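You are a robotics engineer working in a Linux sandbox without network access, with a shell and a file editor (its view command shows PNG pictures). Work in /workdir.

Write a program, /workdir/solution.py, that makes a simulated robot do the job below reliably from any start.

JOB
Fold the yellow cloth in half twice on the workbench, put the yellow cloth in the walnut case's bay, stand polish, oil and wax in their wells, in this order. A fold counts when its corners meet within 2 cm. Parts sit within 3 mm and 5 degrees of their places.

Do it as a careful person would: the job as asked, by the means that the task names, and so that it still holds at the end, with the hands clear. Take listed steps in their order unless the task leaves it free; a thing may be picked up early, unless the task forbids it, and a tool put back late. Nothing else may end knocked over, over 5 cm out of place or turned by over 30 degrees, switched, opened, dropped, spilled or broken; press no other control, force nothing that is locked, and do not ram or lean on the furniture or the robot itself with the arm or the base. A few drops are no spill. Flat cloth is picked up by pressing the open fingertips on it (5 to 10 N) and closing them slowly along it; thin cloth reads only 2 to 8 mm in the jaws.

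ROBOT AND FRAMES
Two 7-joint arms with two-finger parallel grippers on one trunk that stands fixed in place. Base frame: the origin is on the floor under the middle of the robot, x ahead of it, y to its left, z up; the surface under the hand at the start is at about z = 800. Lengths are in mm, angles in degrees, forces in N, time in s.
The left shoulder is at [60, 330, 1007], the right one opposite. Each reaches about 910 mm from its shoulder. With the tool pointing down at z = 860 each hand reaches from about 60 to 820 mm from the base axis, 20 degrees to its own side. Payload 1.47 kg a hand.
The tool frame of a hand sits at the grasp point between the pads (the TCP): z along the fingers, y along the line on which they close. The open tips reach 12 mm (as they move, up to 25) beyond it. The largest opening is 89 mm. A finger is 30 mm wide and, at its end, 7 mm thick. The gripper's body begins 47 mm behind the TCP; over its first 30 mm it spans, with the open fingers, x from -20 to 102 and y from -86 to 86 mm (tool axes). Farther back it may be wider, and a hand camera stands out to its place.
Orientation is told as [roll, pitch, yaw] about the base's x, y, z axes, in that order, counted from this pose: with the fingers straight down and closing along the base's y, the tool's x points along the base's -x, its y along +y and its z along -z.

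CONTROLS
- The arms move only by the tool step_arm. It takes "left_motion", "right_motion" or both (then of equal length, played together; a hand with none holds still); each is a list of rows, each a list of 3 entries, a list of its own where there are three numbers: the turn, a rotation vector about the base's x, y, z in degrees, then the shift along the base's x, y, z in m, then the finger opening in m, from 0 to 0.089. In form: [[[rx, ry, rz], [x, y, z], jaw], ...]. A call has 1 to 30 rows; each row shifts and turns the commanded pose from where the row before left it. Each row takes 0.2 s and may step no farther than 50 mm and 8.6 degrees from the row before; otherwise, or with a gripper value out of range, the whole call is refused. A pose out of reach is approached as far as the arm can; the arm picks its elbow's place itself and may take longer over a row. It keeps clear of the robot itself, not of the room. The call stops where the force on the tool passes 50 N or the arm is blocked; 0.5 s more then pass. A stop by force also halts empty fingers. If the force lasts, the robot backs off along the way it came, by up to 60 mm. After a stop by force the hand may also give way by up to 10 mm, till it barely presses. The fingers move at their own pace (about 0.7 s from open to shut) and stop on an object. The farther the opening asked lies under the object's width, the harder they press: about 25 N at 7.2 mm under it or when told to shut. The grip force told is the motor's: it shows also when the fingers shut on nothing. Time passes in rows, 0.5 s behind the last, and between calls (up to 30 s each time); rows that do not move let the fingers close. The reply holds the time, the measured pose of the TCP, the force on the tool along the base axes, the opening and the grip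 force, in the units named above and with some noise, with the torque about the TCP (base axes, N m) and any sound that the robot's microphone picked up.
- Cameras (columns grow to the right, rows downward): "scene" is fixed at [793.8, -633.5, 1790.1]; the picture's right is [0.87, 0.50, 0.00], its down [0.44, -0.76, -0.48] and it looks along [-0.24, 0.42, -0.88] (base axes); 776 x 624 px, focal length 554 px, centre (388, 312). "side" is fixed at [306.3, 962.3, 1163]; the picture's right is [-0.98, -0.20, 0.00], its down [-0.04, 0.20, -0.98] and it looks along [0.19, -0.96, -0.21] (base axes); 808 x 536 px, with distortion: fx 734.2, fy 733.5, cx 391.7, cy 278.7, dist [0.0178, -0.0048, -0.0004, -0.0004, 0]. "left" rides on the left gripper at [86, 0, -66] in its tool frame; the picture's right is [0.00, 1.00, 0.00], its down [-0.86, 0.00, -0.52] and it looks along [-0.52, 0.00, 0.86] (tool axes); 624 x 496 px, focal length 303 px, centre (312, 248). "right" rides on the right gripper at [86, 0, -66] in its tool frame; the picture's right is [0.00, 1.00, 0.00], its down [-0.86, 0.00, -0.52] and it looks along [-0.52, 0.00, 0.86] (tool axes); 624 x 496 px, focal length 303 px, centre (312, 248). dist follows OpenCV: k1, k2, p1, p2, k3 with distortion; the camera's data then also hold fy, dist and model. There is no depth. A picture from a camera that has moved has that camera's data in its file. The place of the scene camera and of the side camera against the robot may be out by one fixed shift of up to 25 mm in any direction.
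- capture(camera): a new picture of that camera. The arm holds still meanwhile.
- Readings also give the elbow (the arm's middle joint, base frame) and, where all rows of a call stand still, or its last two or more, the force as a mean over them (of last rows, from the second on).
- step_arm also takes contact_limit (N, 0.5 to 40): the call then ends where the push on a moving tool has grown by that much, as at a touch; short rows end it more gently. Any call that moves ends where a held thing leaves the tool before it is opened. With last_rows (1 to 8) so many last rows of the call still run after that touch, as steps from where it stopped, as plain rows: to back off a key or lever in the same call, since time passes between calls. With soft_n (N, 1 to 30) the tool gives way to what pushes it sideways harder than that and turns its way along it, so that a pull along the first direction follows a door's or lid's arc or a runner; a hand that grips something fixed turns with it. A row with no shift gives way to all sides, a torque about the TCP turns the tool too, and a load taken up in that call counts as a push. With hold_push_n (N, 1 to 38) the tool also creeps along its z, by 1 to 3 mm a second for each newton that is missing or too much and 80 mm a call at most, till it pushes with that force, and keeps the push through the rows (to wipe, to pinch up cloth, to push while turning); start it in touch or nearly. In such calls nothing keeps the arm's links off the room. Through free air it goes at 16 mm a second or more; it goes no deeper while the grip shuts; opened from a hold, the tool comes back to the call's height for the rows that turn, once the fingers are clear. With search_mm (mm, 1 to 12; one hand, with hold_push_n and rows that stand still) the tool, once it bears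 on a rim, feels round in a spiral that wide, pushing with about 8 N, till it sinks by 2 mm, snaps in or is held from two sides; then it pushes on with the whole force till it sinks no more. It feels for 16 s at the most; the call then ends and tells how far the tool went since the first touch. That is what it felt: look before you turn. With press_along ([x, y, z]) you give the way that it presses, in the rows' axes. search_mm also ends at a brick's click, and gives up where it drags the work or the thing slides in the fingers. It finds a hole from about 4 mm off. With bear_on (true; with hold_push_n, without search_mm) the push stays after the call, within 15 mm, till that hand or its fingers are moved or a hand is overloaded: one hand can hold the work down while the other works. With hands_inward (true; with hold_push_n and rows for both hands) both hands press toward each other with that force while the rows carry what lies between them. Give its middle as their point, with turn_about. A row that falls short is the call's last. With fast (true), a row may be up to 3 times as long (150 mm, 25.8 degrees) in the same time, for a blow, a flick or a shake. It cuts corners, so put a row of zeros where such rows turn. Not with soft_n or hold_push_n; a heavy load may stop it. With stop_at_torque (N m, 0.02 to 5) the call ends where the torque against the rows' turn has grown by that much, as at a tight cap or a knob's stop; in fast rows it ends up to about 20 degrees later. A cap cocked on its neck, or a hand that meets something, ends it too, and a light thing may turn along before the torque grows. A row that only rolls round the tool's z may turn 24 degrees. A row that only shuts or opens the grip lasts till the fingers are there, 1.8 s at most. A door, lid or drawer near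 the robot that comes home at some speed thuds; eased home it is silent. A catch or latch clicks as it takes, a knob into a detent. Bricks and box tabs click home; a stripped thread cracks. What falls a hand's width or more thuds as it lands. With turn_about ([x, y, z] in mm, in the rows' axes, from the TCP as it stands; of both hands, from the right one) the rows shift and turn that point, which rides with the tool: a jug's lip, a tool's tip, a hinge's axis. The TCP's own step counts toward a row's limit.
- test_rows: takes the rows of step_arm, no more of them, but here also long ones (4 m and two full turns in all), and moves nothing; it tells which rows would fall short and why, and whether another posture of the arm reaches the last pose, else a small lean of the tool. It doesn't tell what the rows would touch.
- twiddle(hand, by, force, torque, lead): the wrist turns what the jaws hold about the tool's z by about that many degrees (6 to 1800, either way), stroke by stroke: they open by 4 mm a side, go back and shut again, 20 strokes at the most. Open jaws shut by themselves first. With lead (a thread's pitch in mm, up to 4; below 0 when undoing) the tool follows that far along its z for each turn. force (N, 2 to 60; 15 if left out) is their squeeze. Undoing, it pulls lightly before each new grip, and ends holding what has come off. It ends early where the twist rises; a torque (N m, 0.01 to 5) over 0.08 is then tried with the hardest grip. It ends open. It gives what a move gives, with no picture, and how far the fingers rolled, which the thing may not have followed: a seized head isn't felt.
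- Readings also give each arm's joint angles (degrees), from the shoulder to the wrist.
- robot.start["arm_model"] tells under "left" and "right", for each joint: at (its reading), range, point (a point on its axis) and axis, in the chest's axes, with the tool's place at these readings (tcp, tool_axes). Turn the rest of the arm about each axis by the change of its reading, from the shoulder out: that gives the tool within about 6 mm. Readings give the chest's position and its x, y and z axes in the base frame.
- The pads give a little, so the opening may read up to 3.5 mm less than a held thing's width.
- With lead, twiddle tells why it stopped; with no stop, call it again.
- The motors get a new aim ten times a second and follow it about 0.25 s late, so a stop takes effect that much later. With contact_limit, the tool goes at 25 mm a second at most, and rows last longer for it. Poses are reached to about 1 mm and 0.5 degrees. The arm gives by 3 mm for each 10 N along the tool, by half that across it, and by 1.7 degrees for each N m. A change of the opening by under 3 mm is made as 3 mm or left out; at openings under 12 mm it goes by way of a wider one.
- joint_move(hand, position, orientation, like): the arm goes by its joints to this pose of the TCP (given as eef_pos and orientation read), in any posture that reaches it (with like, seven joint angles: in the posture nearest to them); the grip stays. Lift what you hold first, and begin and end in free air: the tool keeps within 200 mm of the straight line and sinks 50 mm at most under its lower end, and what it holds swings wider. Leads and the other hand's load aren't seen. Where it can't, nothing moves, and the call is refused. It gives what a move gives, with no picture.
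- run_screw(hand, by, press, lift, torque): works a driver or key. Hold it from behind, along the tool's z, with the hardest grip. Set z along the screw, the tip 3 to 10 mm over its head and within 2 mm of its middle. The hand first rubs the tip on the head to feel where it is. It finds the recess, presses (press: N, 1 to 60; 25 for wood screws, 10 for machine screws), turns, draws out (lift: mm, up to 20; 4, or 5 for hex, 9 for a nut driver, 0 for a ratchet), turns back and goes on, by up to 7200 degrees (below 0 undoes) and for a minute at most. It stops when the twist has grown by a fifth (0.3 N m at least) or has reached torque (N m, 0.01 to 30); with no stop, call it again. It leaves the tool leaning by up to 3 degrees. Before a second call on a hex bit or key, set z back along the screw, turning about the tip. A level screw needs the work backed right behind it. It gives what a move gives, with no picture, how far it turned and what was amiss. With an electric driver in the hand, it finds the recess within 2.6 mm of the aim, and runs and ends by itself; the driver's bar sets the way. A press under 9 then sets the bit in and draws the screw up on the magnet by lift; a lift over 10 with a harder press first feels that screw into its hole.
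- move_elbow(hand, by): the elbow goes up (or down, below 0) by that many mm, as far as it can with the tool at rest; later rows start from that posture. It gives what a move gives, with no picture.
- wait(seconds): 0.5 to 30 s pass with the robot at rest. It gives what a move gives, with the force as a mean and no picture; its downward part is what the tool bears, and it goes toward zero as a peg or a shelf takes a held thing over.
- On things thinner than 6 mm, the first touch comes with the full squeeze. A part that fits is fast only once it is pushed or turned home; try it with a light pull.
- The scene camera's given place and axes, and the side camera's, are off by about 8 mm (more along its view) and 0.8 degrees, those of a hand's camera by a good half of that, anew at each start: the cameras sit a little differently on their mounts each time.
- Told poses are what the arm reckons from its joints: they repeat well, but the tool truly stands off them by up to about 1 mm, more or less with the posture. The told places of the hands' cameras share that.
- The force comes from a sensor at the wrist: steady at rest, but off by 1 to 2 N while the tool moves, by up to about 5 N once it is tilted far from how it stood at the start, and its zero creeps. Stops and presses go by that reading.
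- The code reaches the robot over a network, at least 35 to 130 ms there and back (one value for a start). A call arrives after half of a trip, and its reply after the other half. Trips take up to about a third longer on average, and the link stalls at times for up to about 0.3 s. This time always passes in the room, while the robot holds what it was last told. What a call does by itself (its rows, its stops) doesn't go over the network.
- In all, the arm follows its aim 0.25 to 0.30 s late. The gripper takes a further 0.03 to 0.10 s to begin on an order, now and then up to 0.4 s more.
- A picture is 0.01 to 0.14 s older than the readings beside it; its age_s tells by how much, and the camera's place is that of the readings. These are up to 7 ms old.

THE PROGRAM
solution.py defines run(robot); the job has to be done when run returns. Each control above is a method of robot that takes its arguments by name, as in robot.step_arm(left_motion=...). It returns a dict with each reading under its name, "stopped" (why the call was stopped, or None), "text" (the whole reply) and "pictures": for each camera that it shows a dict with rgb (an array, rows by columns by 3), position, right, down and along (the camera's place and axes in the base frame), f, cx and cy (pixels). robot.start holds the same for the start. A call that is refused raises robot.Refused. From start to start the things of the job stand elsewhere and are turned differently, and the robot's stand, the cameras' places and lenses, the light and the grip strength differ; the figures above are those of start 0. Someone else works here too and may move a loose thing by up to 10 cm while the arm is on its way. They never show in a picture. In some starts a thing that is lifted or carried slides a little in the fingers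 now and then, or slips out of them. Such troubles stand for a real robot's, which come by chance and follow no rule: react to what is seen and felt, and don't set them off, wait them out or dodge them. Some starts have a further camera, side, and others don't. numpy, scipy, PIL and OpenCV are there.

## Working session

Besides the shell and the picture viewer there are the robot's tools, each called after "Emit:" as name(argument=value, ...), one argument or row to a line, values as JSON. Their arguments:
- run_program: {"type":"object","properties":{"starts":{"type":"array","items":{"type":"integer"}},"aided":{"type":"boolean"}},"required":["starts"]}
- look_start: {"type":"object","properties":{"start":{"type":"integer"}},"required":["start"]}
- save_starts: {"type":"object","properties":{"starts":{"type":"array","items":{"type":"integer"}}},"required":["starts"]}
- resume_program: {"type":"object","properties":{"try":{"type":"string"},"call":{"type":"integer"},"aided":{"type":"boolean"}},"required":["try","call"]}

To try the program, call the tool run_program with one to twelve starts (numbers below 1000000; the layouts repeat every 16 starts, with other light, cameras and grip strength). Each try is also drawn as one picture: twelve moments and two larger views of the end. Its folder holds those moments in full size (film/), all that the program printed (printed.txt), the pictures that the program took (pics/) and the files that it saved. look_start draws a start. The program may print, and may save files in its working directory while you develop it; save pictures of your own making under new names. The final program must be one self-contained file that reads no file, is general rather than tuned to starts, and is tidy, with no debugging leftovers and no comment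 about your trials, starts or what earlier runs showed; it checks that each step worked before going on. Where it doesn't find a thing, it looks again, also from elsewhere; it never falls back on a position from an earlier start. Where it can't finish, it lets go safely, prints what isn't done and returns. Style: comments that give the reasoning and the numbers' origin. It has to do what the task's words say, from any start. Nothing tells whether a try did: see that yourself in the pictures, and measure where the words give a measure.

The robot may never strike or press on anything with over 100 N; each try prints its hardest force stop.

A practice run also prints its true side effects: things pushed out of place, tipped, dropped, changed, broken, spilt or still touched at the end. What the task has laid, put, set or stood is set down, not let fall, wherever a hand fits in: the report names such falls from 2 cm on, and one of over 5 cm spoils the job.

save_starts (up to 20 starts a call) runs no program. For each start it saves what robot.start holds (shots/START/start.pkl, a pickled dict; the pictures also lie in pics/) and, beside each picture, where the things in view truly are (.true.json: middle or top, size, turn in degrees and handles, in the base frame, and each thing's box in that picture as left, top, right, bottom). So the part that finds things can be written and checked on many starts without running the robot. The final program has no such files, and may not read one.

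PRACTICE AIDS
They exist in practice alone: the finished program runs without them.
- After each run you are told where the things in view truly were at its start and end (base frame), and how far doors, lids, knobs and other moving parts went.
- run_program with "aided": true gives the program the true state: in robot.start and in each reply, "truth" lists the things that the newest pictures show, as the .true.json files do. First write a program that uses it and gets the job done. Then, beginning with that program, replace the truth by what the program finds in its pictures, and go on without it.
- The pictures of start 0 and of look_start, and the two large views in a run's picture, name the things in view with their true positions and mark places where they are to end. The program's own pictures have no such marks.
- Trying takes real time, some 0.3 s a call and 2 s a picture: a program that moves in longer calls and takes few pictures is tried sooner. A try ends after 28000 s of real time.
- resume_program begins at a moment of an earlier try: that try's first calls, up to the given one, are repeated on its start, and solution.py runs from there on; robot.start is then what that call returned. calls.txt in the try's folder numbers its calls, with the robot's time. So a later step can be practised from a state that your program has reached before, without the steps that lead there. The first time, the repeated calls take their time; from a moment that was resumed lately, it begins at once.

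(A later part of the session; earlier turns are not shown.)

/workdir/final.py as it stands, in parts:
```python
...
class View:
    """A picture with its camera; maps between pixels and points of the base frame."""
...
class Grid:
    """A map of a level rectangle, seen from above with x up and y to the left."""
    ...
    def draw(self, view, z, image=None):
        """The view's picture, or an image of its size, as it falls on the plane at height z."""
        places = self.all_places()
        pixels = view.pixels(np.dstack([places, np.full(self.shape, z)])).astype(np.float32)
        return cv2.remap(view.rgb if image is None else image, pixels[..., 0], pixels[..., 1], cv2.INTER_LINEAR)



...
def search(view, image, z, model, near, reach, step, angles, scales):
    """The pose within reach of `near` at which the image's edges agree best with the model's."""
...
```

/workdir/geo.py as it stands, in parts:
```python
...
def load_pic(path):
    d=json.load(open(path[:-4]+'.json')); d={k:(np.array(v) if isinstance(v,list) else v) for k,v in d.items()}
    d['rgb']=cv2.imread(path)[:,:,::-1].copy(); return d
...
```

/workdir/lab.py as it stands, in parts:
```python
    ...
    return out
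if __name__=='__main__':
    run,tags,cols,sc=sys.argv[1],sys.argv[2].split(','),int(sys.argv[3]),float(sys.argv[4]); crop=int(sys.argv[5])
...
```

Emit:
run_program(
  starts=[240,241,242,243,244,245,246,247,248,249,250,251],
  aided=false,
)

```text
start 240: the program ran to its end; ended at 729 s after 338 calls; force stops 1, the hardest at 50 N; side effects: none; picture: runs/064_start240/film.png
truly, at the start (base frame, mm): yellow cloth middle [577.0, 200.0, 822.0], its own corners [[623.0, 234.0, 801.0], [542.0, 296.0, 801.0], [626.0, 258.0, 815.0], [552.0, 113.0, 805.0]], 21% lying open; workbench top [460.0, -80.0, 802.0], turned -90.0 degrees; walnut case's bay top [559.0, -274.0, 812.0], turned -92.0 degrees; walnut case middle [558.0, -314.0, 818.0], turned -92.0 degrees; guitar polish bottle middle [623.0, -512.0, 854.0], turned -89.0 degrees; fretboard oil bottle middle [548.0, -509.0, 846.0], turned -86.0 degrees; fret wax tin middle [473.0, -506.0, 822.0], turned -92.0 degrees; plywood board middle [628.0, -851.0, 977.0], turned -91.0 degrees; grip mat middle [635.0, -865.0, 972.0], its own corners [[502.0, -660.0, 972.0], [502.0, -1061.0, 972.0], [710.0, -1074.0, 972.0], [800.0, -660.0, 972.0]], 100% lying open; drill press table middle [645.0, -856.0, 954.0], slid to 0.0 (shut 0.0, open 40.0); black neck bolt middle [743.0, 19.0, 840.0], turned -100.0 degrees; cardboard sheet middle [622.0, -237.0, 802.0], turned -92.0 degrees; drill chuck middle [650.0, -850.0, 1132.0], turned to -0.2 degrees (shut 0.0, open 360.0)
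truly, at the end (base frame, mm): yellow cloth middle [552.0, -272.0, 815.0], its own corners [[483.0, -200.0, 816.0], [485.0, -199.0, 815.0], [488.0, -200.0, 812.0], [501.0, -208.0, 836.0]], 26% lying open; workbench top [460.0, -80.0, 802.0], turned -90.0 degrees; walnut case's bay top [560.0, -274.0, 812.0], turned -92.0 degrees; walnut case middle [558.0, -314.0, 818.0], turned -92.0 degrees; guitar polish bottle middle [623.0, -417.0, 862.0], turned -89.0 degrees; fretboard oil bottle middle [565.0, -415.0, 854.0], turned -86.0 degrees; fret wax tin middle [495.0, -412.0, 830.0], turned -152.0 degrees; cardboard sheet middle [622.0, -237.0, 802.0], turned -92.0 degrees; steel threaded insert middle [704.0, -370.0, 810.0], turned -72.0 degrees; long hex key middle [700.0, -506.0, 814.0], turned -14.0 degrees; brass threaded insert middle [737.0, -286.0, 810.0], turned -72.0 degrees; vise jaw middle [208.0, 530.0, 858.0], slid to 80.0 (shut 0.0, open 90.0)
truly, parts that move: drill press table slides from 0 (shut) to 40 (open) mm: 0 at the start, 0 to 0 on the way, 0 at the end; drill chuck turns from 0 (shut) to 360 (open) degrees: -0.2 at the start, -0.2 to -0.2 on the way, -0.2 at the end; vise jaw slides from 0 (shut) to 90 (open) mm: 80 at the start, 80 to 80 on the way, 80 at the end; vise handle turns from 0 (shut) to 8100 (open) degrees: 7200 at the start, 7200 to 7200 on the way, 7200 at the end
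19 s: Done: find the case.
286 s: The twice folded cloth is askew; spreading it again.
665 s: In the bay the cloth's layers are seen 4 mm apart.
665 s: Done: fold the cloth twice and put it in the bay.
688 s: Done: stand the polish in its well.
709 s: Done: stand the oil in its well.
729 s: Done: stand the wax in its well.

start 241: the program ran to its end; ended at 314 s after 151 calls; force stops 0; side effects: none; picture: runs/064_start241/film.png
truly, at the start (base frame, mm): yellow cloth middle [592.0, 291.0, 824.0], its own corners [[634.0, 300.0, 801.0], [585.0, 385.0, 801.0], [659.0, 342.0, 801.0], [552.0, 189.0, 804.0]], 22% lying open; workbench top [460.0, -30.0, 802.0], turned -90.0 degrees; walnut case's bay top [563.0, -225.0, 812.0], turned -93.0 degrees; walnut case middle [561.0, -265.0, 818.0], turned -93.0 degrees; guitar polish bottle middle [625.0, -463.0, 854.0], turned -89.0 degrees; fretboard oil bottle middle [550.0, -459.0, 846.0], turned -86.0 degrees; fret wax tin middle [475.0, -456.0, 822.0], turned -93.0 degrees
truly, at the end (base frame, mm): yellow cloth middle [555.0, -222.0, 814.0], its own corners [[488.0, -147.0, 814.0], [489.0, -149.0, 814.0], [493.0, -150.0, 812.0], [488.0, -149.0, 816.0]], 27% lying open; workbench top [460.0, -30.0, 802.0], turned -90.0 degrees; walnut case's bay top [563.0, -225.0, 812.0], turned -93.0 degrees; walnut case middle [561.0, -265.0, 818.0], turned -93.0 degrees; guitar polish bottle middle [625.0, -367.0, 862.0], turned -89.0 degrees; fretboard oil bottle middle [567.0, -365.0, 854.0], turned -86.0 degrees; fret wax tin middle [496.0, -362.0, 830.0], turned -153.0 degrees; cardboard sheet middle [626.0, -187.0, 802.0], turned -92.0 degrees; steel threaded insert middle [707.0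, -321.0, 810.0], turned -73.0 degrees; long hex key middle [701.0, -457.0, 814.0], turned -15.0 degrees; brass threaded insert middle [740.0, -238.0, 810.0], turned -73.0 degrees
truly, parts that move: vise jaw slides from 0 (shut) to 90 (open) mm: 80 at the start, 80 to 80 on the way, 80 at the end; vise handle turns from 0 (shut) to 8100 (open) degrees: 7200 at the start, 7200 to 7200 on the way, 7200 at the end; drill press table slides from 0 (shut) to 40 (open) mm: 0 at the start, 0 to 0 on the way, 0 at the end; drill chuck turns from 0 (shut) to 360 (open) degrees: -0.2 at the start, -0.2 to -0.2 on the way, -0.2 at the end; drill quill slides from 0 (shut) to 60 (open) mm: 48.6 at the start, 48.6 to 48.6 on the way, 48.6 at the end
20 s: Done: find the case.
247 s: In the bay the cloth's layers are seen 5 mm apart.
247 s: Done: fold the cloth twice and put it in the bay.
272 s: Done: stand the polish in its well.
292 s: Done: stand the oil in its well.
314 s: Done: stand the wax in its well.

start 242: the program ran to its end; ended at 1051 s after 469 calls; force stops 0; side effects: none; picture: runs/064_start242/film.png
truly, at the start (base frame, mm): yellow cloth middle [652.0, 329.0, 820.0], its own corners [[688.0, 338.0, 801.0], [626.0, 420.0, 801.0], [705.0, 352.0, 801.0], [667.0, 214.0, 805.0]], 21% lying open; workbench top [510.0, 20.0, 802.0], turned -90.0 degrees; walnut case's bay top [622.0, -184.0, 812.0], turned -91.0 degrees; walnut case middle [621.0, -224.0, 818.0], turned -91.0 degrees; guitar polish bottle middle [691.0, -420.0, 854.0], turned -87.0 degrees; fretboard oil bottle middle [616.0, -419.0, 846.0], turned -84.0 degrees; fret wax tin middle [541.0, -418.0, 822.0], turned -91.0 degrees; drill chuck middle [700.0, -750.0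, 1132.0], turned to -0.2 degrees (shut 0.0, open 360.0); plywood board middle [678.0, -751.0, 977.0], turned -90.0 degrees; drill quill middle [700.0, -750.0, 1240.0], slid to 48.6 (shut 0.0, open 60.0); grip mat middle [685.0, -765.0, 972.0], its own corners [[552.0, -560.0, 972.0], [552.0, -961.0, 972.0], [760.0, -973.0, 972.0], [850.0, -560.0, 972.0]], 100% lying open; drill press table middle [695.0, -756.0, 954.0], slid to 0.0 (shut 0.0, open 40.0)
truly, at the end (base frame, mm): yellow cloth middle [616.0, -184.0, 816.0], its own corners [[548.0, -111.0, 812.0], [562.0, -110.0, 812.0], [549.0, -109.0, 816.0], [556.0, -109.0, 816.0]], 26% lying open; workbench top [510.0, 20.0, 802.0], turned -90.0 degrees; walnut case's bay top [622.0, -184.0, 812.0], turned -91.0 degrees; walnut case middle [622.0, -224.0, 818.0], turned -91.0 degrees; guitar polish bottle middle [689.0, -325.0, 862.0], turned -87.0 degrees; fretboard oil bottle middle [629.0, -324.0, 854.0], turned -84.0 degrees; fret wax tin middle [560.0, -322.0, 830.0], turned -151.0 degrees; cardboard sheet middle [684.0, -145.0, 802.0], turned -90.0 degrees; steel threaded insert middle [769.0, -276.0, 810.0], turned -71.0 degrees; long hex key middle [768.0, -412.0, 814.0], turned -13.0 degrees; brass threaded insert middle [800.0, -192.0, 810.0], turned -71.0 degrees; right bench drawer middle [472.0, -330.0, 678.0], slid to 0.0 (shut 0.0, open 340.0); left bench drawer middle [472.0, 250.0, 678.0], slid to 0.0 (shut 0.0, open 340.0)
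truly, parts that move: drill chuck turns from 0 (shut) to 360 (open) degrees: -0.2 at the start, -0.2 to -0.2 on the way, -0.2 at the end; drill quill slides from 0 (shut) to 60 (open) mm: 48.6 at the start, 48.6 to 48.6 on the way, 48.6 at the end; drill press table slides from 0 (shut) to 40 (open) mm: 0 at the start, 0 to 0 on the way, 0 at the end; left bench drawer slides from 0 (shut) to 340 (open) mm: 0 at the start, 0 to 0 on the way, 0 at the end; right bench drawer slides from 0 (shut) to 340 (open) mm: 0 at the start, 0 to 0 on the way, 0 at the end; vise jaw slides from 0 (shut) to 90 (open) mm: 80 at the start, 80 to 80 on the way, 80 at the end; vise handle turns from 0 (shut) to 8100 (open) degrees: 7200 at the start, 7200 to 7200 on the way, 7200 at the end
18 s: Done: find the case.
193 s: The twice folded cloth is askew; spreading it again.
383 s: The twice folded cloth is askew; spreading it again.
733 s: The twice folded cloth is askew; spreading it again.
988 s: In the bay the cloth's layers are seen 5 mm apart.
988 s: Done: fold the cloth twice and put it in the bay.
1011 s: Done: stand the polish in its well.
1031 s: Done: stand the oil in its well.
1051 s: Done: stand the wax in its well.

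start 243: the program ran to its end; ended at 1102 s after 495 calls; force stops 1, the hardest at 50 N; side effects: none; picture: runs/064_start243/film.png
truly, at the start (base frame, mm): yellow cloth middle [605.0, 319.0, 820.0], its own corners [[644.0, 340.0, 801.0], [573.0, 413.0, 801.0], [623.0, 360.0, 827.0], [622.0, 197.0, 804.0]], 23% lying open; workbench top [460.0, 20.0, 802.0], turned -90.0 degrees; walnut case's bay top [579.0, -184.0, 812.0], turned -90.0 degrees; walnut case middle [579.0, -224.0, 818.0], turned -90.0 degrees; guitar polish bottle middle [653.0, -419.0, 854.0], turned -86.0 degrees; fretboard oil bottle middle [578.0, -420.0, 846.0], turned -83.0 degrees; fret wax tin middle [503.0, -420.0, 822.0], turned -90.0 degrees; black neck bolt middle [750.0, 117.0, 840.0], turned -98.0 degrees; mahogany trial block middle [750.0, 117.0, 818.0], turned -98.0 degrees; cardboard sheet middle [639.0, -144.0, 802.0], turned -89.0 degrees; pencil middle [776.0, -53.0, 808.0], turned -82.0 degrees; left bench drawer middle [422.0, 250.0, 678.0], slid to 0.0 (shut 0.0, open 340.0)
truly, at the end (base frame, mm): yellow cloth middle [584.0, -184.0, 816.0], its own corners [[518.0, -108.0, 827.0], [532.0, -122.0, 825.0], [519.0, -113.0, 814.0], [518.0, -113.0, 829.0]], 26% lying open; workbench top [460.0, 20.0, 802.0], turned -90.0 degrees; walnut case's bay top [590.0, -186.0, 812.0], turned -91.0 degrees; walnut case middle [589.0, -225.0, 818.0], turned -91.0 degrees; guitar polish bottle middle [655.0, -328.0, 862.0], turned -88.0 degrees; fretboard oil bottle middle [597.0, -326.0, 854.0], turned -85.0 degrees; fret wax tin middle [527.0, -325.0, 830.0], turned 150.0 degrees; cardboard sheet middle [641.0, -144.0, 802.0], turned -89.0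 degrees; steel threaded insert middle [728.0, -274.0, 810.0], turned -70.0 degrees; long hex key middle [730.0, -410.0, 814.0], turned -12.0 degrees; brass threaded insert middle [758.0, -189.0, 810.0], turned -70.0 degrees; left bench drawer middle [422.0, 250.0, 678.0], slid to 0.0 (shut 0.0, open 340.0)
truly, parts that move: left bench drawer slides from 0 (shut) to 340 (open) mm: 0 at the start, 0 to 0 on the way, 0 at the end; vise jaw slides from 0 (shut) to 90 (open) mm: 80 at the start, 80 to 80 on the way, 80 at the end; vise handle turns from 0 (shut) to 8100 (open) degrees: 7200 at the start, 7200 to 7200 on the way, 7200 at the end; right bench drawer slides from 0 (shut) to 340 (open) mm: 0 at the start, 0 to 0 on the way, 0 at the end; drill press table slides from 0 (shut) to 40 (open) mm: 0 at the start, 0 to 0 on the way, 0 at the end; drill chuck turns from 0 (shut) to 360 (open) degrees: -0.2 at the start, -0.2 to -0.2 on the way, -0.2 at the end
20 s: Done: find the case.
235 s: The twice folded cloth is askew; spreading it again.
518 s: In the bay the cloth's layers are seen 42 mm apart.
551 s: The twice folded cloth is askew; spreading it again.
993 s: In the bay the cloth's layers are seen 6 mm apart.
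993 s: Done: fold the cloth twice and put it in the bay.
1017 s: Done: stand the polish in its well.
1038 s: Done: stand the oil in its well.
1102 s: Done: stand the wax in its well.

start 244: the program ran to its end; ended at 1341 s after 610 calls; force stops 0; side effects: none; picture: runs/064_start244/film.png
truly, at the start (base frame, mm): yellow cloth middle [609.0, 487.0, 821.0], its own corners [[653.0, 499.0, 801.0], [614.0, 611.0, 801.0], [661.0, 513.0, 827.0], [551.0, 401.0, 801.0]], 21% lying open; workbench top [510.0, 170.0, 802.0], turned -90.0 degrees; walnut case's bay top [617.0, -36.0, 812.0], turned -89.0 degrees; walnut case middle [618.0, -76.0, 818.0], turned -89.0 degrees; guitar polish bottle middle [695.0, -270.0, 854.0], turned -85.0 degrees; fretboard oil bottle middle [620.0, -271.0, 846.0], turned -82.0 degrees; fret wax tin middle [545.0, -273.0, 822.0], turned -89.0 degrees; drill chuck middle [700.0, -600.0, 1132.0], turned to -0.2 degrees (shut 0.0, open 360.0); plywood board middle [678.0, -601.0, 977.0], turned -91.0 degrees; grip mat middle [685.0, -615.0, 972.0], its own corners [[552.0, -410.0, 972.0], [552.0, -811.0, 972.0], [760.0, -824.0, 972.0], [850.0, -410.0, 972.0]], 100% lying open; drill press table middle [695.0, -607.0, 954.0], slid to 0.0 (shut 0.0, open 40.0); drill quill middle [700.0, -600.0, 1240.0], slid to 48.6 (shut 0.0, open 60.0); guitar neck middle [702.0, -863.0, 996.0], turned -90.0 degrees; cardboard sheet middle [677.0, 5.0, 802.0], turned -88.0 degrees; black neck bolt middle [784.0, 267.0, 840.0], turned -97.0 degrees; mahogany trial block middle [784.0, 267.0, 818.0], turned -97.0 degrees
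truly, at the end (base frame, mm): yellow cloth middle [612.0, -31.0, 815.0], its own corners [[541.0, 37.0, 816.0], [544.0, 37.0, 812.0], [543.0, 38.0, 814.0], [541.0, 36.0, 815.0]], 27% lying open; workbench top [510.0, 170.0, 802.0], turned -90.0 degrees; walnut case's bay top [619.0, -36.0, 812.0], turned -89.0 degrees; walnut case middle [620.0, -76.0, 818.0], turned -89.0 degrees; guitar polish bottle middle [690.0, -173.0, 862.0], turned -82.0 degrees; fretboard oil bottle middle [632.0, -175.0, 854.0], turned -82.0 degrees; fret wax tin middle [562.0, -178.0, 830.0], turned 148.0 degrees; cardboard sheet middle [679.0, 5.0, 802.0], turned -88.0 degrees; steel threaded insert middle [768.0, -124.0, 810.0], turned -69.0 degrees; long hex key middle [772.0, -259.0, 814.0], turned -11.0 degrees; brass threaded insert middle [797.0, -38.0, 810.0], turned -69.0 degrees; right bench drawer middle [472.0, -180.0, 678.0], slid to 0.0 (shut 0.0, open 340.0)
truly, parts that move: drill chuck turns from 0 (shut) to 360 (open) degrees: -0.2 at the start, -0.2 to -0.2 on the way, -0.2 at the end; drill press table slides from 0 (shut) to 40 (open) mm: 0 at the start, 0 to 0 on the way, 0 at the end; drill quill slides from 0 (shut) to 60 (open) mm: 48.6 at the start, 48.6 to 48.6 on the way, 48.6 at the end; right bench drawer slides from 0 (shut) to 340 (open) mm: 0 at the start, 0 to 0 on the way, 0 at the end; left bench drawer slides from 0 (shut) to 340 (open) mm: 0 at the start, 0 to 0 on the way, 0 at the end; vise jaw slides from 0 (shut) to 90 (open) mm: 80 at the start, 80 to 80 on the way, 80 at the end; vise handle turns from 0 (shut) to 8100 (open) degrees: 7200 at the start, 7200 to 7200 on the way, 7200 at the end
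21 s: Done: find the case.
437 s: The twice folded cloth is askew; spreading it again.
793 s: The first fold is askew; spreading the cloth again.
986 s: The first fold is askew; spreading the cloth again.
1222 s: In the bay the cloth's layers are seen 7 mm apart.
1222 s: Done: fold the cloth twice and put it in the bay.
1271 s: Done: stand the polish in its well.
1291 s: Done: stand the oil in its well.
1341 s: Done: stand the wax in its well.

start 245: the program ran to its end; ended at 1798 s after 805 calls; force stops 0; side effects: none; picture: runs/064_start245/film.png
truly, at the start (base frame, mm): yellow cloth middle [669.0, 200.0, 817.0], its own corners [[698.0, 209.0, 801.0], [650.0, 285.0, 801.0], [712.0, 264.0, 805.0], [630.0, 132.0, 811.0]], 22% lying open; workbench top [510.0, -130.0, 802.0], turned -90.0 degrees; walnut case's bay top [622.0, -310.0, 812.0], turned -91.0 degrees; walnut case middle [621.0, -350.0, 818.0], turned -91.0 degrees; guitar polish bottle middle [692.0, -546.0, 854.0], turned -87.0 degrees; fretboard oil bottle middle [617.0, -545.0, 846.0], turned -84.0 degrees; fret wax tin middle [542.0, -545.0, 822.0], turned -91.0 degrees; black neck bolt middle [797.0, -12.0, 840.0], turned -99.0 degrees; cardboard sheet middle [683.0, -271.0, 802.0], turned -90.0 degrees; mahogany trial block middle [797.0, -12.0, 818.0], turned -99.0 degrees; steel threaded insert middle [769.0, -402.0, 810.0], turned -71.0 degrees; long hex key middle [769.0, -538.0, 814.0], turned -13.0 degrees
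truly, at the end (base frame, mm): yellow cloth middle [619.0, -297.0, 815.0], its own corners [[554.0, -222.0, 817.0], [553.0, -224.0, 816.0], [555.0, -220.0, 816.0], [569.0, -240.0, 813.0]], 26% lying open; workbench top [510.0, -130.0, 802.0], turned -90.0 degrees; walnut case's bay top [625.0, -310.0, 812.0], turned -91.0 degrees; walnut case middle [624.0, -350.0, 818.0], turned -91.0 degrees; guitar polish bottle middle [691.0, -450.0, 862.0], turned -87.0 degrees; fretboard oil bottle middle [633.0, -450.0, 854.0], turned -84.0 degrees; fret wax tin middle [561.0, -449.0, 830.0], turned -151.0 degrees; cardboard sheet middle [686.0, -271.0, 802.0], turned -90.0 degrees; steel threaded insert middle [771.0, -402.0, 810.0], turned -71.0 degrees; vise jaw middle [258.0, 480.0, 858.0], slid to 80.0 (shut 0.0, open 90.0); long hex key middle [770.0, -538.0, 814.0], turned -13.0 degrees; brass threaded insert middle [802.0, -318.0, 810.0], turned -71.0 degrees; vise handle middle [171.0, 480.0, 840.0], turned to 7200.0 degrees (shut 0.0, open 8100.0)
truly, parts that move: vise jaw slides from 0 (shut) to 90 (open) mm: 80 at the start, 80 to 80 on the way, 80 at the end; vise handle turns from 0 (shut) to 8100 (open) degrees: 7200 at the start, 7200 to 7200 on the way, 7200 at the end; drill press table slides from 0 (shut) to 40 (open) mm: 0 at the start, 0 to 0 on the way, 0 at the end; drill chuck turns from 0 (shut) to 360 (open) degrees: -0.2 at the start, -0.2 to -0.2 on the way, -0.2 at the end; drill quill slides from 0 (shut) to 60 (open) mm: 48.6 at the start, 48.6 to 48.6 on the way, 48.6 at the end
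19 s: Done: find the case.
586 s: The first fold is askew; spreading the cloth again.
698 s: The first fold is askew; spreading the cloth again.
839 s: The first fold is askew; spreading the cloth again.
949 s: The first fold is askew; spreading the cloth again.
1066 s: The twice folded cloth is askew; spreading it again.
1358 s: In the bay the cloth's layers are seen 26 mm apart.
1384 s: The twice folded cloth is askew; spreading it again.
1685 s: In the bay the cloth's layers are seen 6 mm apart.
1685 s: Done: fold the cloth twice and put it in the bay.
1755 s: Done: stand the polish in its well.
1776 s: Done: stand the oil in its well.
1798 s: Done: stand the wax in its well.

start 246: the program ran to its end; ended at 2071 s after 880 calls; force stops 0; side effects: none; picture: runs/064_start246/film.png
truly, at the start (base frame, mm): yellow cloth middle [651.0, 343.0, 819.0], its own corners [[699.0, 365.0, 801.0], [617.0, 427.0, 801.0], [708.0, 338.0, 812.0], [635.0, 221.0, 805.0]], 21% lying open; workbench top [510.0, 20.0, 802.0], turned -90.0 degrees; walnut case's bay top [614.0, -183.0, 812.0], turned -90.0 degrees; walnut case middle [614.0, -223.0, 818.0], turned -90.0 degrees; guitar polish bottle middle [688.0, -417.0, 854.0], turned -86.0 degrees; fretboard oil bottle middle [613.0, -418.0, 846.0], turned -83.0 degrees; fret wax tin middle [538.0, -418.0, 822.0], turned -90.0 degrees; plywood board middle [678.0, -751.0, 977.0], turned -91.0 degrees; grip mat middle [685.0, -765.0, 972.0], its own corners [[552.0, -560.0, 972.0], [552.0, -961.0, 972.0], [760.0, -974.0, 972.0], [850.0, -560.0, 972.0]], 100% lying open; drill chuck middle [700.0, -750.0, 1132.0], turned to -0.2 degrees (shut 0.0, open 360.0); drill press table middle [695.0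, -757.0, 954.0], slid to 0.0 (shut 0.0, open 40.0); drill quill middle [700.0, -750.0, 1240.0], slid to 48.6 (shut 0.0, open 60.0)
truly, at the end (base frame, mm): yellow cloth middle [612.0, -179.0, 815.0], its own corners [[543.0, -108.0, 813.0], [554.0, -107.0, 814.0], [542.0, -106.0, 822.0], [541.0, -109.0, 814.0]], 26% lying open; workbench top [510.0, 20.0, 802.0], turned -90.0 degrees; walnut case's bay top [619.0, -183.0, 812.0], turned -90.0 degrees; walnut case middle [618.0, -223.0, 818.0], turned -90.0 degrees; guitar polish bottle middle [687.0, -323.0, 862.0], turned -86.0 degrees; fretboard oil bottle middle [628.0, -322.0, 854.0], turned -83.0 degrees; fret wax tin middle [558.0, -322.0, 830.0], turned -150.0 degrees; cardboard sheet middle [680.0, -143.0, 802.0], turned -90.0 degrees; steel threaded insert middle [766.0, -273.0, 810.0], turned -70.0 degrees; long hex key middle [767.0, -409.0, 814.0], turned -12.0 degrees; brass threaded insert middle [796.0, -188.0, 810.0], turned -70.0 degrees; right bench drawer middle [471.0, -330.0, 678.0], slid to 0.0 (shut 0.0, open 340.0)
truly, parts that move: drill chuck turns from 0 (shut) to 360 (open) degrees: -0.2 at the start, -0.2 to -0.2 on the way, -0.2 at the end; drill press table slides from 0 (shut) to 40 (open) mm: 0 at the start, 0 to 0 on the way, 0 at the end; drill quill slides from 0 (shut) to 60 (open) mm: 48.6 at the start, 48.6 to 48.6 on the way, 48.6 at the end; left bench drawer slides from 0 (shut) to 340 (open) mm: 0 at the start, 0 to 0 on the way, 0 at the end; right bench drawer slides from 0 (shut) to 340 (open) mm: 0 at the start, 0 to 0 on the way, 0 at the end; vise jaw slides from 0 (shut) to 90 (open) mm: 80 at the start, 80 to 80 on the way, 80 at the end; vise handle turns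 from 0 (shut) to 8100 (open) degrees: 7200 at the start, 7200 to 7200 on the way, 7200 at the end
19 s: Done: find the case.
207 s: The twice folded cloth is askew; spreading it again.
590 s: The first fold is askew; spreading the cloth again.
904 s: The first fold is askew; spreading the cloth again.
1132 s: The first fold is askew; spreading the cloth again.
1275 s: In the bay the cloth's layers are seen 14 mm apart.
1301 s: The twice folded cloth is askew; spreading it again.
1981 s: In the bay the cloth's layers are seen 4 mm apart.
1981 s: Done: fold the cloth twice and put it in the bay.
2029 s: Done: stand the polish in its well.
2049 s: Done: stand the oil in its well.
2071 s: Done: stand the wax in its well.

start 247: the program ran to its end; ended at 524 s after 244 calls; force stops 0; side effects: none; picture: runs/064_start247/film.png
truly, at the start (base frame, mm): yellow cloth middle [602.0, 224.0, 819.0], its own corners [[644.0, 247.0, 801.0], [580.0, 339.0, 801.0], [634.0, 304.0, 816.0], [589.0, 80.0, 804.0]], 26% lying open; workbench top [510.0, -80.0, 802.0], turned -90.0 degrees; walnut case's bay top [617.0, -268.0, 812.0], turned -91.0 degrees; walnut case middle [617.0, -308.0, 818.0], turned -91.0 degrees; guitar polish bottle middle [687.0, -504.0, 854.0], turned -87.0 degrees; fretboard oil bottle middle [612.0, -503.0, 846.0], turned -84.0 degrees; fret wax tin middle [537.0, -502.0, 822.0], turned -91.0 degrees; right bench drawer middle [472.0, -430.0, 678.0], slid to 0.0 (shut 0.0, open 340.0); cardboard sheet middle [679.0, -228.0, 802.0], turned -90.0 degrees; steel threaded insert middle [764.0, -360.0, 810.0], turned -71.0 degrees
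truly, at the end (base frame, mm): yellow cloth middle [617.0, -257.0, 815.0], its own corners [[562.0, -175.0, 819.0], [563.0, -182.0, 812.0], [554.0, -181.0, 813.0], [553.0, -181.0, 814.0]], 26% lying open; workbench top [510.0, -80.0, 802.0], turned -90.0 degrees; walnut case's bay top [617.0, -268.0, 812.0], turned -91.0 degrees; walnut case middle [617.0, -308.0, 818.0], turned -91.0 degrees; guitar polish bottle middle [684.0, -408.0, 862.0], turned -87.0 degrees; fretboard oil bottle middle [626.0, -407.0, 854.0], turned -84.0 degrees; fret wax tin middle [556.0, -407.0, 830.0], turned -151.0 degrees; cardboard sheet middle [679.0, -228.0, 802.0], turned -90.0 degrees; steel threaded insert middle [764.0, -360.0, 810.0], turned -71.0 degrees; long hex key middle [763.0, -495.0, 814.0], turned -13.0 degrees; brass threaded insert middle [795.0, -275.0, 810.0], turned -71.0 degrees; vise jaw middle [258.0, 530.0, 858.0], slid to 80.0 (shut 0.0, open 90.0); vise handle middle [171.0, 530.0, 840.0], turned to 7200.0 degrees (shut 0.0, open 8100.0)
truly, parts that move: right bench drawer slides from 0 (shut) to 340 (open) mm: 0 at the start, 0 to 0 on the way, 0 at the end; vise jaw slides from 0 (shut) to 90 (open) mm: 80 at the start, 80 to 80 on the way, 80 at the end; left bench drawer slides from 0 (shut) to 340 (open) mm: 0 at the start, 0 to 0 on the way, 0 at the end; vise handle turns from 0 (shut) to 8100 (open) degrees: 7200 at the start, 7200 to 7200 on the way, 7200 at the end; drill press table slides from 0 (shut) to 40 (open) mm: 0 at the start, 0 to 0 on the way, 0 at the end; drill chuck turns from 0 (shut) to 360 (open) degrees: -0.2 at the start, -0.2 to -0.2 on the way, -0.2 at the end
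18 s: Done: find the case.
313 s: The first fold is askew; spreading the cloth again.
460 s: In the bay the cloth's layers are seen 10 mm apart.
460 s: Done: fold the cloth twice and put it in the bay.
483 s: Done: stand the polish in its well.
503 s: Done: stand the oil in its well.
524 s: Done: stand the wax in its well.

start 248: the program ran to its end; ended at 1567 s after 714 calls; force stops 0; side effects: none; picture: runs/064_start248/film.png
truly, at the start (base frame, mm): yellow cloth middle [575.0, 291.0, 822.0], its own corners [[617.0, 304.0, 801.0], [558.0, 395.0, 801.0], [597.0, 330.0, 832.0], [554.0, 180.0, 805.0]], 23% lying open; workbench top [460.0, -30.0, 802.0], turned -90.0 degrees; walnut case's bay top [564.0, -243.0, 812.0], turned -91.0 degrees; walnut case middle [563.0, -283.0, 818.0], turned -91.0 degrees; guitar polish bottle middle [631.0, -479.0, 854.0], turned -88.0 degrees; fretboard oil bottle middle [556.0, -477.0, 846.0], turned -85.0 degrees; fret wax tin middle [481.0, -475.0, 822.0], turned -91.0 degrees; cardboard sheet middle [626.0, -204.0, 802.0], turned -91.0 degrees; steel threaded insert middle [709.0, -336.0, 810.0], turned -71.0 degrees; long hex key middle [707.0, -472.0, 814.0], turned -13.0 degrees; brass threaded insert middle [741.0, -252.0, 810.0], turned -71.0 degrees; black neck bolt middle [744.0, 53.0, 840.0], turned -99.0 degrees
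truly, at the end (base frame, mm): yellow cloth middle [556.0, -241.0, 815.0], its own corners [[486.0, -171.0, 826.0], [490.0, -177.0, 827.0], [490.0, -169.0, 812.0], [487.0, -172.0, 817.0]], 26% lying open; workbench top [460.0, -30.0, 802.0], turned -90.0 degrees; walnut case's bay top [565.0, -242.0, 812.0], turned -92.0 degrees; walnut case middle [564.0, -282.0, 818.0], turned -92.0 degrees; guitar polish bottle middle [630.0, -384.0, 862.0], turned -88.0 degrees; fretboard oil bottle middle [571.0, -382.0, 854.0], turned -85.0 degrees; fret wax tin middle [502.0, -380.0, 830.0], turned 147.0 degrees; cardboard sheet middle [627.0, -204.0, 802.0], turned -91.0 degrees; steel threaded insert middle [711.0, -336.0, 810.0], turned -72.0 degrees; long hex key middle [708.0, -472.0, 814.0], turned -14.0 degrees; brass threaded insert middle [743.0, -252.0, 810.0], turned -72.0 degrees
truly, parts that move: vise jaw slides from 0 (shut) to 90 (open) mm: 80 at the start, 80 to 80 on the way, 80 at the end; vise handle turns from 0 (shut) to 8100 (open) degrees: 7200 at the start, 7200 to 7200 on the way, 7200 at the end; drill press table slides from 0 (shut) to 40 (open) mm: 0 at the start, 0 to 0 on the way, 0 at the end; drill chuck turns from 0 (shut) to 360 (open) degrees: -0.2 at the start, -0.2 to -0.2 on the way, -0.2 at the end; drill quill slides from 0 (shut) to 60 (open) mm: 48.6 at the start, 48.6 to 48.6 on the way, 48.6 at the end
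18 s: Done: find the case.
332 s: The first fold is askew; spreading the cloth again.
445 s: The first fold is askew; spreading the cloth again.
669 s: The twice folded cloth is askew; spreading it again.
923 s: The twice folded cloth is askew; spreading it again.
1136 s: The twice folded cloth is askew; spreading it again.
1479 s: In the bay the cloth's layers are seen 6 mm apart.
1479 s: Done: fold the cloth twice and put it in the bay.
1501 s: Done: stand the polish in its well.
1520 s: Done: stand the oil in its well.
1567 s: Done: stand the wax in its well.

start 249: the program ran to its end; ended at 738 s after 345 calls; force stops 0; side effects: none; picture: runs/064_start249/film.png
truly, at the start (base frame, mm): yellow cloth middle [680.0, 196.0, 823.0], its own corners [[731.0, 216.0, 801.0], [655.0, 312.0, 801.0], [735.0, 246.0, 824.0], [640.0, 72.0, 805.0]], 21% lying open; workbench top [560.0, -130.0, 802.0], turned -90.0 degrees; walnut case's bay top [659.0, -322.0, 812.0], turned -92.0 degrees; walnut case middle [657.0, -362.0, 818.0], turned -92.0 degrees; guitar polish bottle middle [724.0, -559.0, 854.0], turned -88.0 degrees; fretboard oil bottle middle [649.0, -557.0, 846.0], turned -85.0 degrees; fret wax tin middle [574.0, -554.0, 822.0], turned -92.0 degrees
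truly, at the end (base frame, mm): yellow cloth middle [661.0, -306.0, 815.0], its own corners [[601.0, -227.0, 812.0], [606.0, -226.0, 812.0], [616.0, -226.0, 812.0], [602.0, -231.0, 815.0]], 26% lying open; workbench top [560.0, -130.0, 802.0], turned -90.0 degrees; walnut case's bay top [659.0, -322.0, 812.0], turned -92.0 degrees; walnut case middle [658.0, -362.0, 818.0], turned -92.0 degrees; guitar polish bottle middle [723.0, -465.0, 862.0], turned -89.0 degrees; fretboard oil bottle middle [665.0, -463.0, 854.0], turned -85.0 degrees; fret wax tin middle [596.0, -461.0, 830.0], turned -152.0 degrees; cardboard sheet middle [721.0, -284.0, 802.0], turned -91.0 degrees; steel threaded insert middle [804.0, -417.0, 810.0], turned -72.0 degrees; vise jaw middle [308.0, 480.0, 858.0], slid to 80.0 (shut 0.0, open 90.0); long hex key middle [801.0, -553.0, 814.0], turned -14.0 degrees; vise handle middle [221.0, 480.0, 840.0], turned to 7200.0 degrees (shut 0.0, open 8100.0); brass threaded insert middle [837.0, -333.0, 810.0], turned -72.0 degrees; right bench drawer middle [522.0, -480.0, 678.0], slid to 0.0 (shut 0.0, open 340.0)
truly, parts that move: vise jaw slides from 0 (shut) to 90 (open) mm: 80 at the start, 80 to 80 on the way, 80 at the end; vise handle turns from 0 (shut) to 8100 (open) degrees: 7200 at the start, 7200 to 7200 on the way, 7200 at the end; right bench drawer slides from 0 (shut) to 340 (open) mm: 0 at the start, 0 to 0 on the way, 0 at the end; left bench drawer slides from 0 (shut) to 340 (open) mm: 0 at the start, 0 to 0 on the way, 0 at the end; drill press table slides from 0 (shut) to 40 (open) mm: 0 at the start, 0 to 0 on the way, 0 at the end
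18 s: Done: find the case.
669 s: In the bay the cloth's layers are seen 4 mm apart.
669 s: Done: fold the cloth twice and put it in the bay.
695 s: Done: stand the polish in its well.
716 s: Done: stand the oil in its well.
738 s: Done: stand the wax in its well.

start 250: the program ran to its end; ended at 325 s after 157 calls; force stops 0; side effects: none; picture: runs/064_start250/film.png
truly, at the start (base frame, mm): yellow cloth middle [561.0, 267.0, 823.0], its own corners [[610.0, 275.0, 801.0], [569.0, 387.0, 801.0], [623.0, 303.0, 808.0], [513.0, 222.0, 801.0]], 22% lying open; workbench top [460.0, -30.0, 802.0], turned -90.0 degrees; walnut case's bay top [572.0, -240.0, 812.0], turned -90.0 degrees; walnut case middle [572.0, -280.0, 818.0], turned -90.0 degrees; guitar polish bottle middle [645.0, -475.0, 854.0], turned -87.0 degrees; fretboard oil bottle middle [570.0, -475.0, 846.0], turned -84.0 degrees; fret wax tin middle [495.0, -475.0, 822.0], turned -90.0 degrees; long hex key middle [721.0, -466.0, 814.0], turned -12.0 degrees; steel threaded insert middle [720.0, -330.0, 810.0], turned -70.0 degrees; cardboard sheet middle [634.0, -200.0, 802.0], turned -90.0 degrees; brass threaded insert middle [750.0, -245.0, 810.0], turned -70.0 degrees; drill chuck middle [650.0, -800.0, 1132.0], turned to -0.2 degrees (shut 0.0, open 360.0); plywood board middle [628.0, -801.0, 977.0], turned -90.0 degrees
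truly, at the end (base frame, mm): yellow cloth middle [564.0, -237.0, 815.0], its own corners [[497.0, -168.0, 812.0], [497.0, -172.0, 830.0], [493.0, -168.0, 816.0], [493.0, -171.0, 813.0]], 25% lying open; workbench top [460.0, -30.0, 802.0], turned -90.0 degrees; walnut case's bay top [572.0, -239.0, 812.0], turned -90.0 degrees; walnut case middle [572.0, -279.0, 818.0], turned -90.0 degrees; guitar polish bottle middle [639.0, -379.0, 862.0], turned -83.0 degrees; fretboard oil bottle middle [581.0, -378.0, 854.0], turned -84.0 degrees; fret wax tin middle [511.0, -378.0, 830.0], turned -152.0 degrees; cardboard sheet middle [634.0, -200.0, 802.0], turned -90.0 degrees; steel threaded insert middle [720.0, -330.0, 810.0], turned -70.0 degrees; long hex key middle [721.0, -466.0, 814.0], turned -12.0 degrees; brass threaded insert middle [750.0, -245.0, 810.0], turned -70.0 degrees
truly, parts that move: drill chuck turns from 0 (shut) to 360 (open) degrees: -0.2 at the start, -0.2 to -0.2 on the way, -0.2 at the end; vise jaw slides from 0 (shut) to 90 (open) mm: 80 at the start, 80 to 80 on the way, 80 at the end; vise handle turns from 0 (shut) to 8100 (open) degrees: 7200 at the start, 7200 to 7200 on the way, 7200 at the end; drill press table slides from 0 (shut) to 40 (open) mm: 0 at the start, 0 to 0 on the way, 0 at the end; drill quill slides from 0 (shut) to 60 (open) mm: 48.6 at the start, 48.6 to 48.6 on the way, 48.6 at the end
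19 s: Done: find the case.
261 s: In the bay the cloth's layers are seen 4 mm apart.
261 s: Done: fold the cloth twice and put it in the bay.
284 s: Done: stand the polish in its well.
305 s: Done: stand the oil in its well.
325 s: Done: stand the wax in its well.

start 251: the program ran to its end; ended at 2415 s after 1064 calls; force stops 0; side effects: none; picture: runs/064_start251/film.png
truly, at the start (base frame, mm): yellow cloth middle [626.0, 340.0, 820.0], its own corners [[664.0, 367.0, 801.0], [594.0, 449.0, 811.0], [676.0, 392.0, 819.0], [563.0, 245.0, 804.0]], 24% lying open; workbench top [510.0, 20.0, 802.0], turned -90.0 degrees; walnut case's bay top [627.0, -177.0, 812.0], turned -91.0 degrees; walnut case middle [626.0, -217.0, 818.0], turned -91.0 degrees; guitar polish bottle middle [694.0, -414.0, 854.0], turned -88.0 degrees; fretboard oil bottle middle [619.0, -412.0, 846.0], turned -85.0 degrees; fret wax tin middle [544.0, -410.0, 822.0], turned -91.0 degrees; plywood board middle [678.0, -751.0, 977.0], turned -91.0 degrees; drill chuck middle [700.0, -750.0, 1132.0], turned to -0.2 degrees (shut 0.0, open 360.0); grip mat middle [685.0, -765.0, 972.0], its own corners [[552.0, -560.0, 972.0], [552.0, -961.0, 972.0], [760.0, -974.0, 972.0], [850.0, -560.0, 972.0]], 100% lying open; drill press table middle [695.0, -757.0, 954.0], slid to 0.0 (shut 0.0, open 40.0); drill quill middle [700.0, -750.0, 1240.0], slid to 48.6 (shut 0.0, open 60.0)
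truly, at the end (base frame, mm): yellow cloth middle [666.0, -177.0, 817.0], its own corners [[606.0, -95.0, 812.0], [617.0, -98.0, 812.0], [622.0, -130.0, 821.0], [614.0, -96.0, 824.0]], 26% lying open; workbench top [510.0, 20.0, 802.0], turned -90.0 degrees; walnut case's bay top [667.0, -182.0, 812.0], turned -97.0 degrees; walnut case middle [663.0, -221.0, 818.0], turned -97.0 degrees; guitar polish bottle middle [718.0, -329.0, 862.0], turned -94.0 degrees; fretboard oil bottle middle [660.0, -321.0, 854.0], turned -91.0 degrees; fret wax tin middle [591.0, -312.0, 830.0], turned 23.0 degrees; cardboard sheet middle [733.0, -150.0, 802.0], turned -97.0 degrees; steel threaded insert middle [803.0, -290.0, 810.0], turned -77.0 degrees; long hex key middle [787.0, -425.0, 814.0], turned -19.0 degrees; brass threaded insert middle [843.0, -209.0, 810.0], turned -77.0 degrees; pine block middle [935.0, -330.0, 817.0], turned -85.0 degrees
truly, parts that move: drill chuck turns from 0 (shut) to 360 (open) degrees: -0.2 at the start, -0.2 to -0.2 on the way, -0.2 at the end; drill press table slides from 0 (shut) to 40 (open) mm: 0 at the start, 0 to 0 on the way, 0 at the end; drill quill slides from 0 (shut) to 60 (open) mm: 48.6 at the start, 48.6 to 48.6 on the way, 48.6 at the end; left bench drawer slides from 0 (shut) to 340 (open) mm: 0 at the start, 0 to 0 on the way, 0 at the end; right bench drawer slides from 0 (shut) to 340 (open) mm: 0 at the start, 0 to 0 on the way, 0 at the end; vise jaw slides from 0 (shut) to 90 (open) mm: 80 at the start, 80 to 80 on the way, 80 at the end; vise handle turns from 0 (shut) to 8100 (open) degrees: 7200 at the start, 7200 to 7200 on the way, 7200 at the end
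18 s: Done: find the case.
547 s: The twice folded cloth is askew; spreading it again.
983 s: The first fold is askew; spreading the cloth again.
1098 s: The twice folded cloth is askew; spreading it again.
1621 s: The twice folded cloth is askew; spreading it again.
1937 s: The first fold is askew; spreading the cloth again.
2320 s: In the bay the cloth's layers are seen 9 mm apart.
2320 s: Done: fold the cloth twice and put it in the bay.
2344 s: Done: stand the polish in its well.
2366 s: Done: stand the oil in its well.
2415 s: Done: stand the wax in its well.
```

```bash
cd /workdir; for d in runs/064_*; do echo $d $(stat -c %y $d/printed.txt | cut -c12-19) $(ls -t $d/pics/*.png | head -1 | xargs stat -c %y | cut -c12-19) $(tail -1 $d/printed.txt | cut -c1-8); done; ls runs/064_start251 runs/064_start251/film; for f in $(ls runs/064_start251/pics/*.png | awk 'NR%10==1'); do echo $f $(stat -c %y $f | cut -c12-19); done; tail -3 runs/064_start251/calls.txt | cut -c1-200
```

```text
runs/064_start240 03:30:55 00:00:00 729 s: D
runs/064_start241 02:56:22 00:00:00 314 s: D
runs/064_start242 04:00:05 00:00:00 1051 s:
runs/064_start243 04:03:46 00:00:00 1102 s:
runs/064_start244 04:19:11 00:00:00 1341 s:
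runs/064_start245 04:42:54 00:00:00 1798 s:
runs/064_start246 05:08:18 00:00:00 2071 s:
runs/064_start247 03:09:18 00:00:00 524 s: D
runs/064_start248 04:33:39 00:00:00 1567 s:
runs/064_start249 03:27:37 00:00:00 738 s: D
runs/064_start250 02:56:04 00:00:00 325 s: D
runs/064_start251 05:33:57 00:00:00 2415 s:
runs/064_start251:
calls.txt
film
film.png
pics
printed.txt
solution.py

runs/064_start251/film:
00_0s.png
01_54s.png
02_127s.png
03_210s.png
04_339s.png
05_530s.png
06_824s.png
07_1019s.png
08_1261s.png
09_1562s.png
10_2031s.png
11_2415s.png
runs/064_start251/pics/000_left.png 00:00:00
runs/064_start251/pics/050_right.png 00:00:00
runs/064_start251/pics/1071_right.png 00:00:00
runs/064_start251/pics/1103_right.png 00:00:00
runs/064_start251/pics/129_right.png 00:00:00
runs/064_start251/pics/266_right.png 00:00:00
runs/064_start251/pics/398_right.png 00:00:00
runs/064_start251/pics/528_right.png 00:00:00
runs/064_start251/pics/623_right.png 00:00:00
runs/064_start251/pics/705_right.png 00:00:00
runs/064_start251/pics/816_right.png 00:00:00
runs/064_start251/pics/936_right.png 00:00:00
1062 2413.3 s step_arm
1063 2415.3 s step_arm
1064 2415.4 s capture
```

```bash
cd /workdir; cat > an13.py <<'E'
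import glob,re,json,sys,numpy as np,cv2,geo
exec(open('/workdir/final.py').read())
T={240:[[483,-200,816],[485,-199,815],[488,-200,812],[501,-208,836]],241:[[488,-147,814],[489,-149,814],[493,-150,812],[488,-149,816]],242:[[548,-111,812],[562,-110,812],[549,-109,816],[556,-109,816]],243:[[518,-108,827],[532,-122,825],[519,-113,814],[518,-113,829]],244:[[541,37,816],[544,37,812],[543,38,814],[541,36,815]],245:[[554,-222,817],[553,-224,816],[555,-220,816],[569,-240,813]],246:[[543,-108,813],[554,-107,814],[542,-106,822],[541,-109,814]],247:[[562,-175,819],[563,-182,812],[554,-181,813],[553,-181,814]],248:[[486,-171,826],[490,-177,827],[490,-169,812],[487,-172,817]],249:[[601,-227,812],[606,-226,812],[616,-226,812],[602,-231,815]],250:[[497,-168,812],[497,-172,830],[493,-168,816],[493,-171,813]],251:[[606,-95,812],[617,-98,812],[622,-130,821],[614,-96,824]]}
def caps(n):
    d='/workdir/runs/064_start%d'%n
    t=float(re.search(r'(\d+) s: Done: fold',open(d+'/printed.txt').read()).group(1))
    c=[(int(l.split()[0]),float(l.split()[1])) for l in open(d+'/calls.txt') if 'capture' in l]
    P=sorted([p for p in glob.glob(d+'/pics/*.png') if not p.split('/')[-1].startswith('000')],key=lambda p:int(p.split('/')[-1].split('_')[0]))
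    assert len(P)==len(c),(len(P),len(c))
    k=max(i for i,x in enumerate(c) if x[1]<=t+0.6)
    return P,c,k
if __name__=='__main__':
    tiles=[]
    for n in T:
        P,c,k=caps(n); v=View(geo.load_pic(P[k])); C=np.array(T[n],float)
        G=Grid(C.mean(0)[:2]+(45,-45),100,0.5); im=G.draw(v,816)[:,:,::-1].copy()
        im=np.clip((im.astype(float)-np.percentile(im,50)*0.35)*1.35,0,255).astype(np.uint8)
        g=np.linalg.norm(C[:,None]-C[None],axis=2).max()
        cv2.putText(im,'%d G%.0f'%(n,g),(5,20),0,0.7,(255,255,255),2); tiles.append(im); print(n,P[k],c[k])
    cv2.imwrite('/workdir/v/bay064.png',np.vstack([np.hstack(tiles[i:i+4]) for i in (0,4,8)]))
E
python3 an13.py
```

```text
240 /workdir/runs/064_start240/pics/341_right.png (294, 665.2)
241 /workdir/runs/064_start241/pics/135_right.png (106, 247.4)
242 /workdir/runs/064_start242/pics/479_right.png (425, 988.3)
243 /workdir/runs/064_start243/pics/487_right.png (434, 993.4)
244 /workdir/runs/064_start244/pics/592_right.png (533, 1222.3)
245 /workdir/runs/064_start245/pics/792_right.png (729, 1684.8)
246 /workdir/runs/064_start246/pics/887_right.png (820, 1981.5)
247 /workdir/runs/064_start247/pics/240_right.png (200, 459.6)
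248 /workdir/runs/064_start248/pics/712_right.png (653, 1478.9)
249 /workdir/runs/064_start249/pics/344_right.png (298, 669.4)
250 /workdir/runs/064_start250/pics/143_right.png (113, 260.8)
251 /workdir/runs/064_start251/pics/1073_right.png (1004, 2319.6)
```

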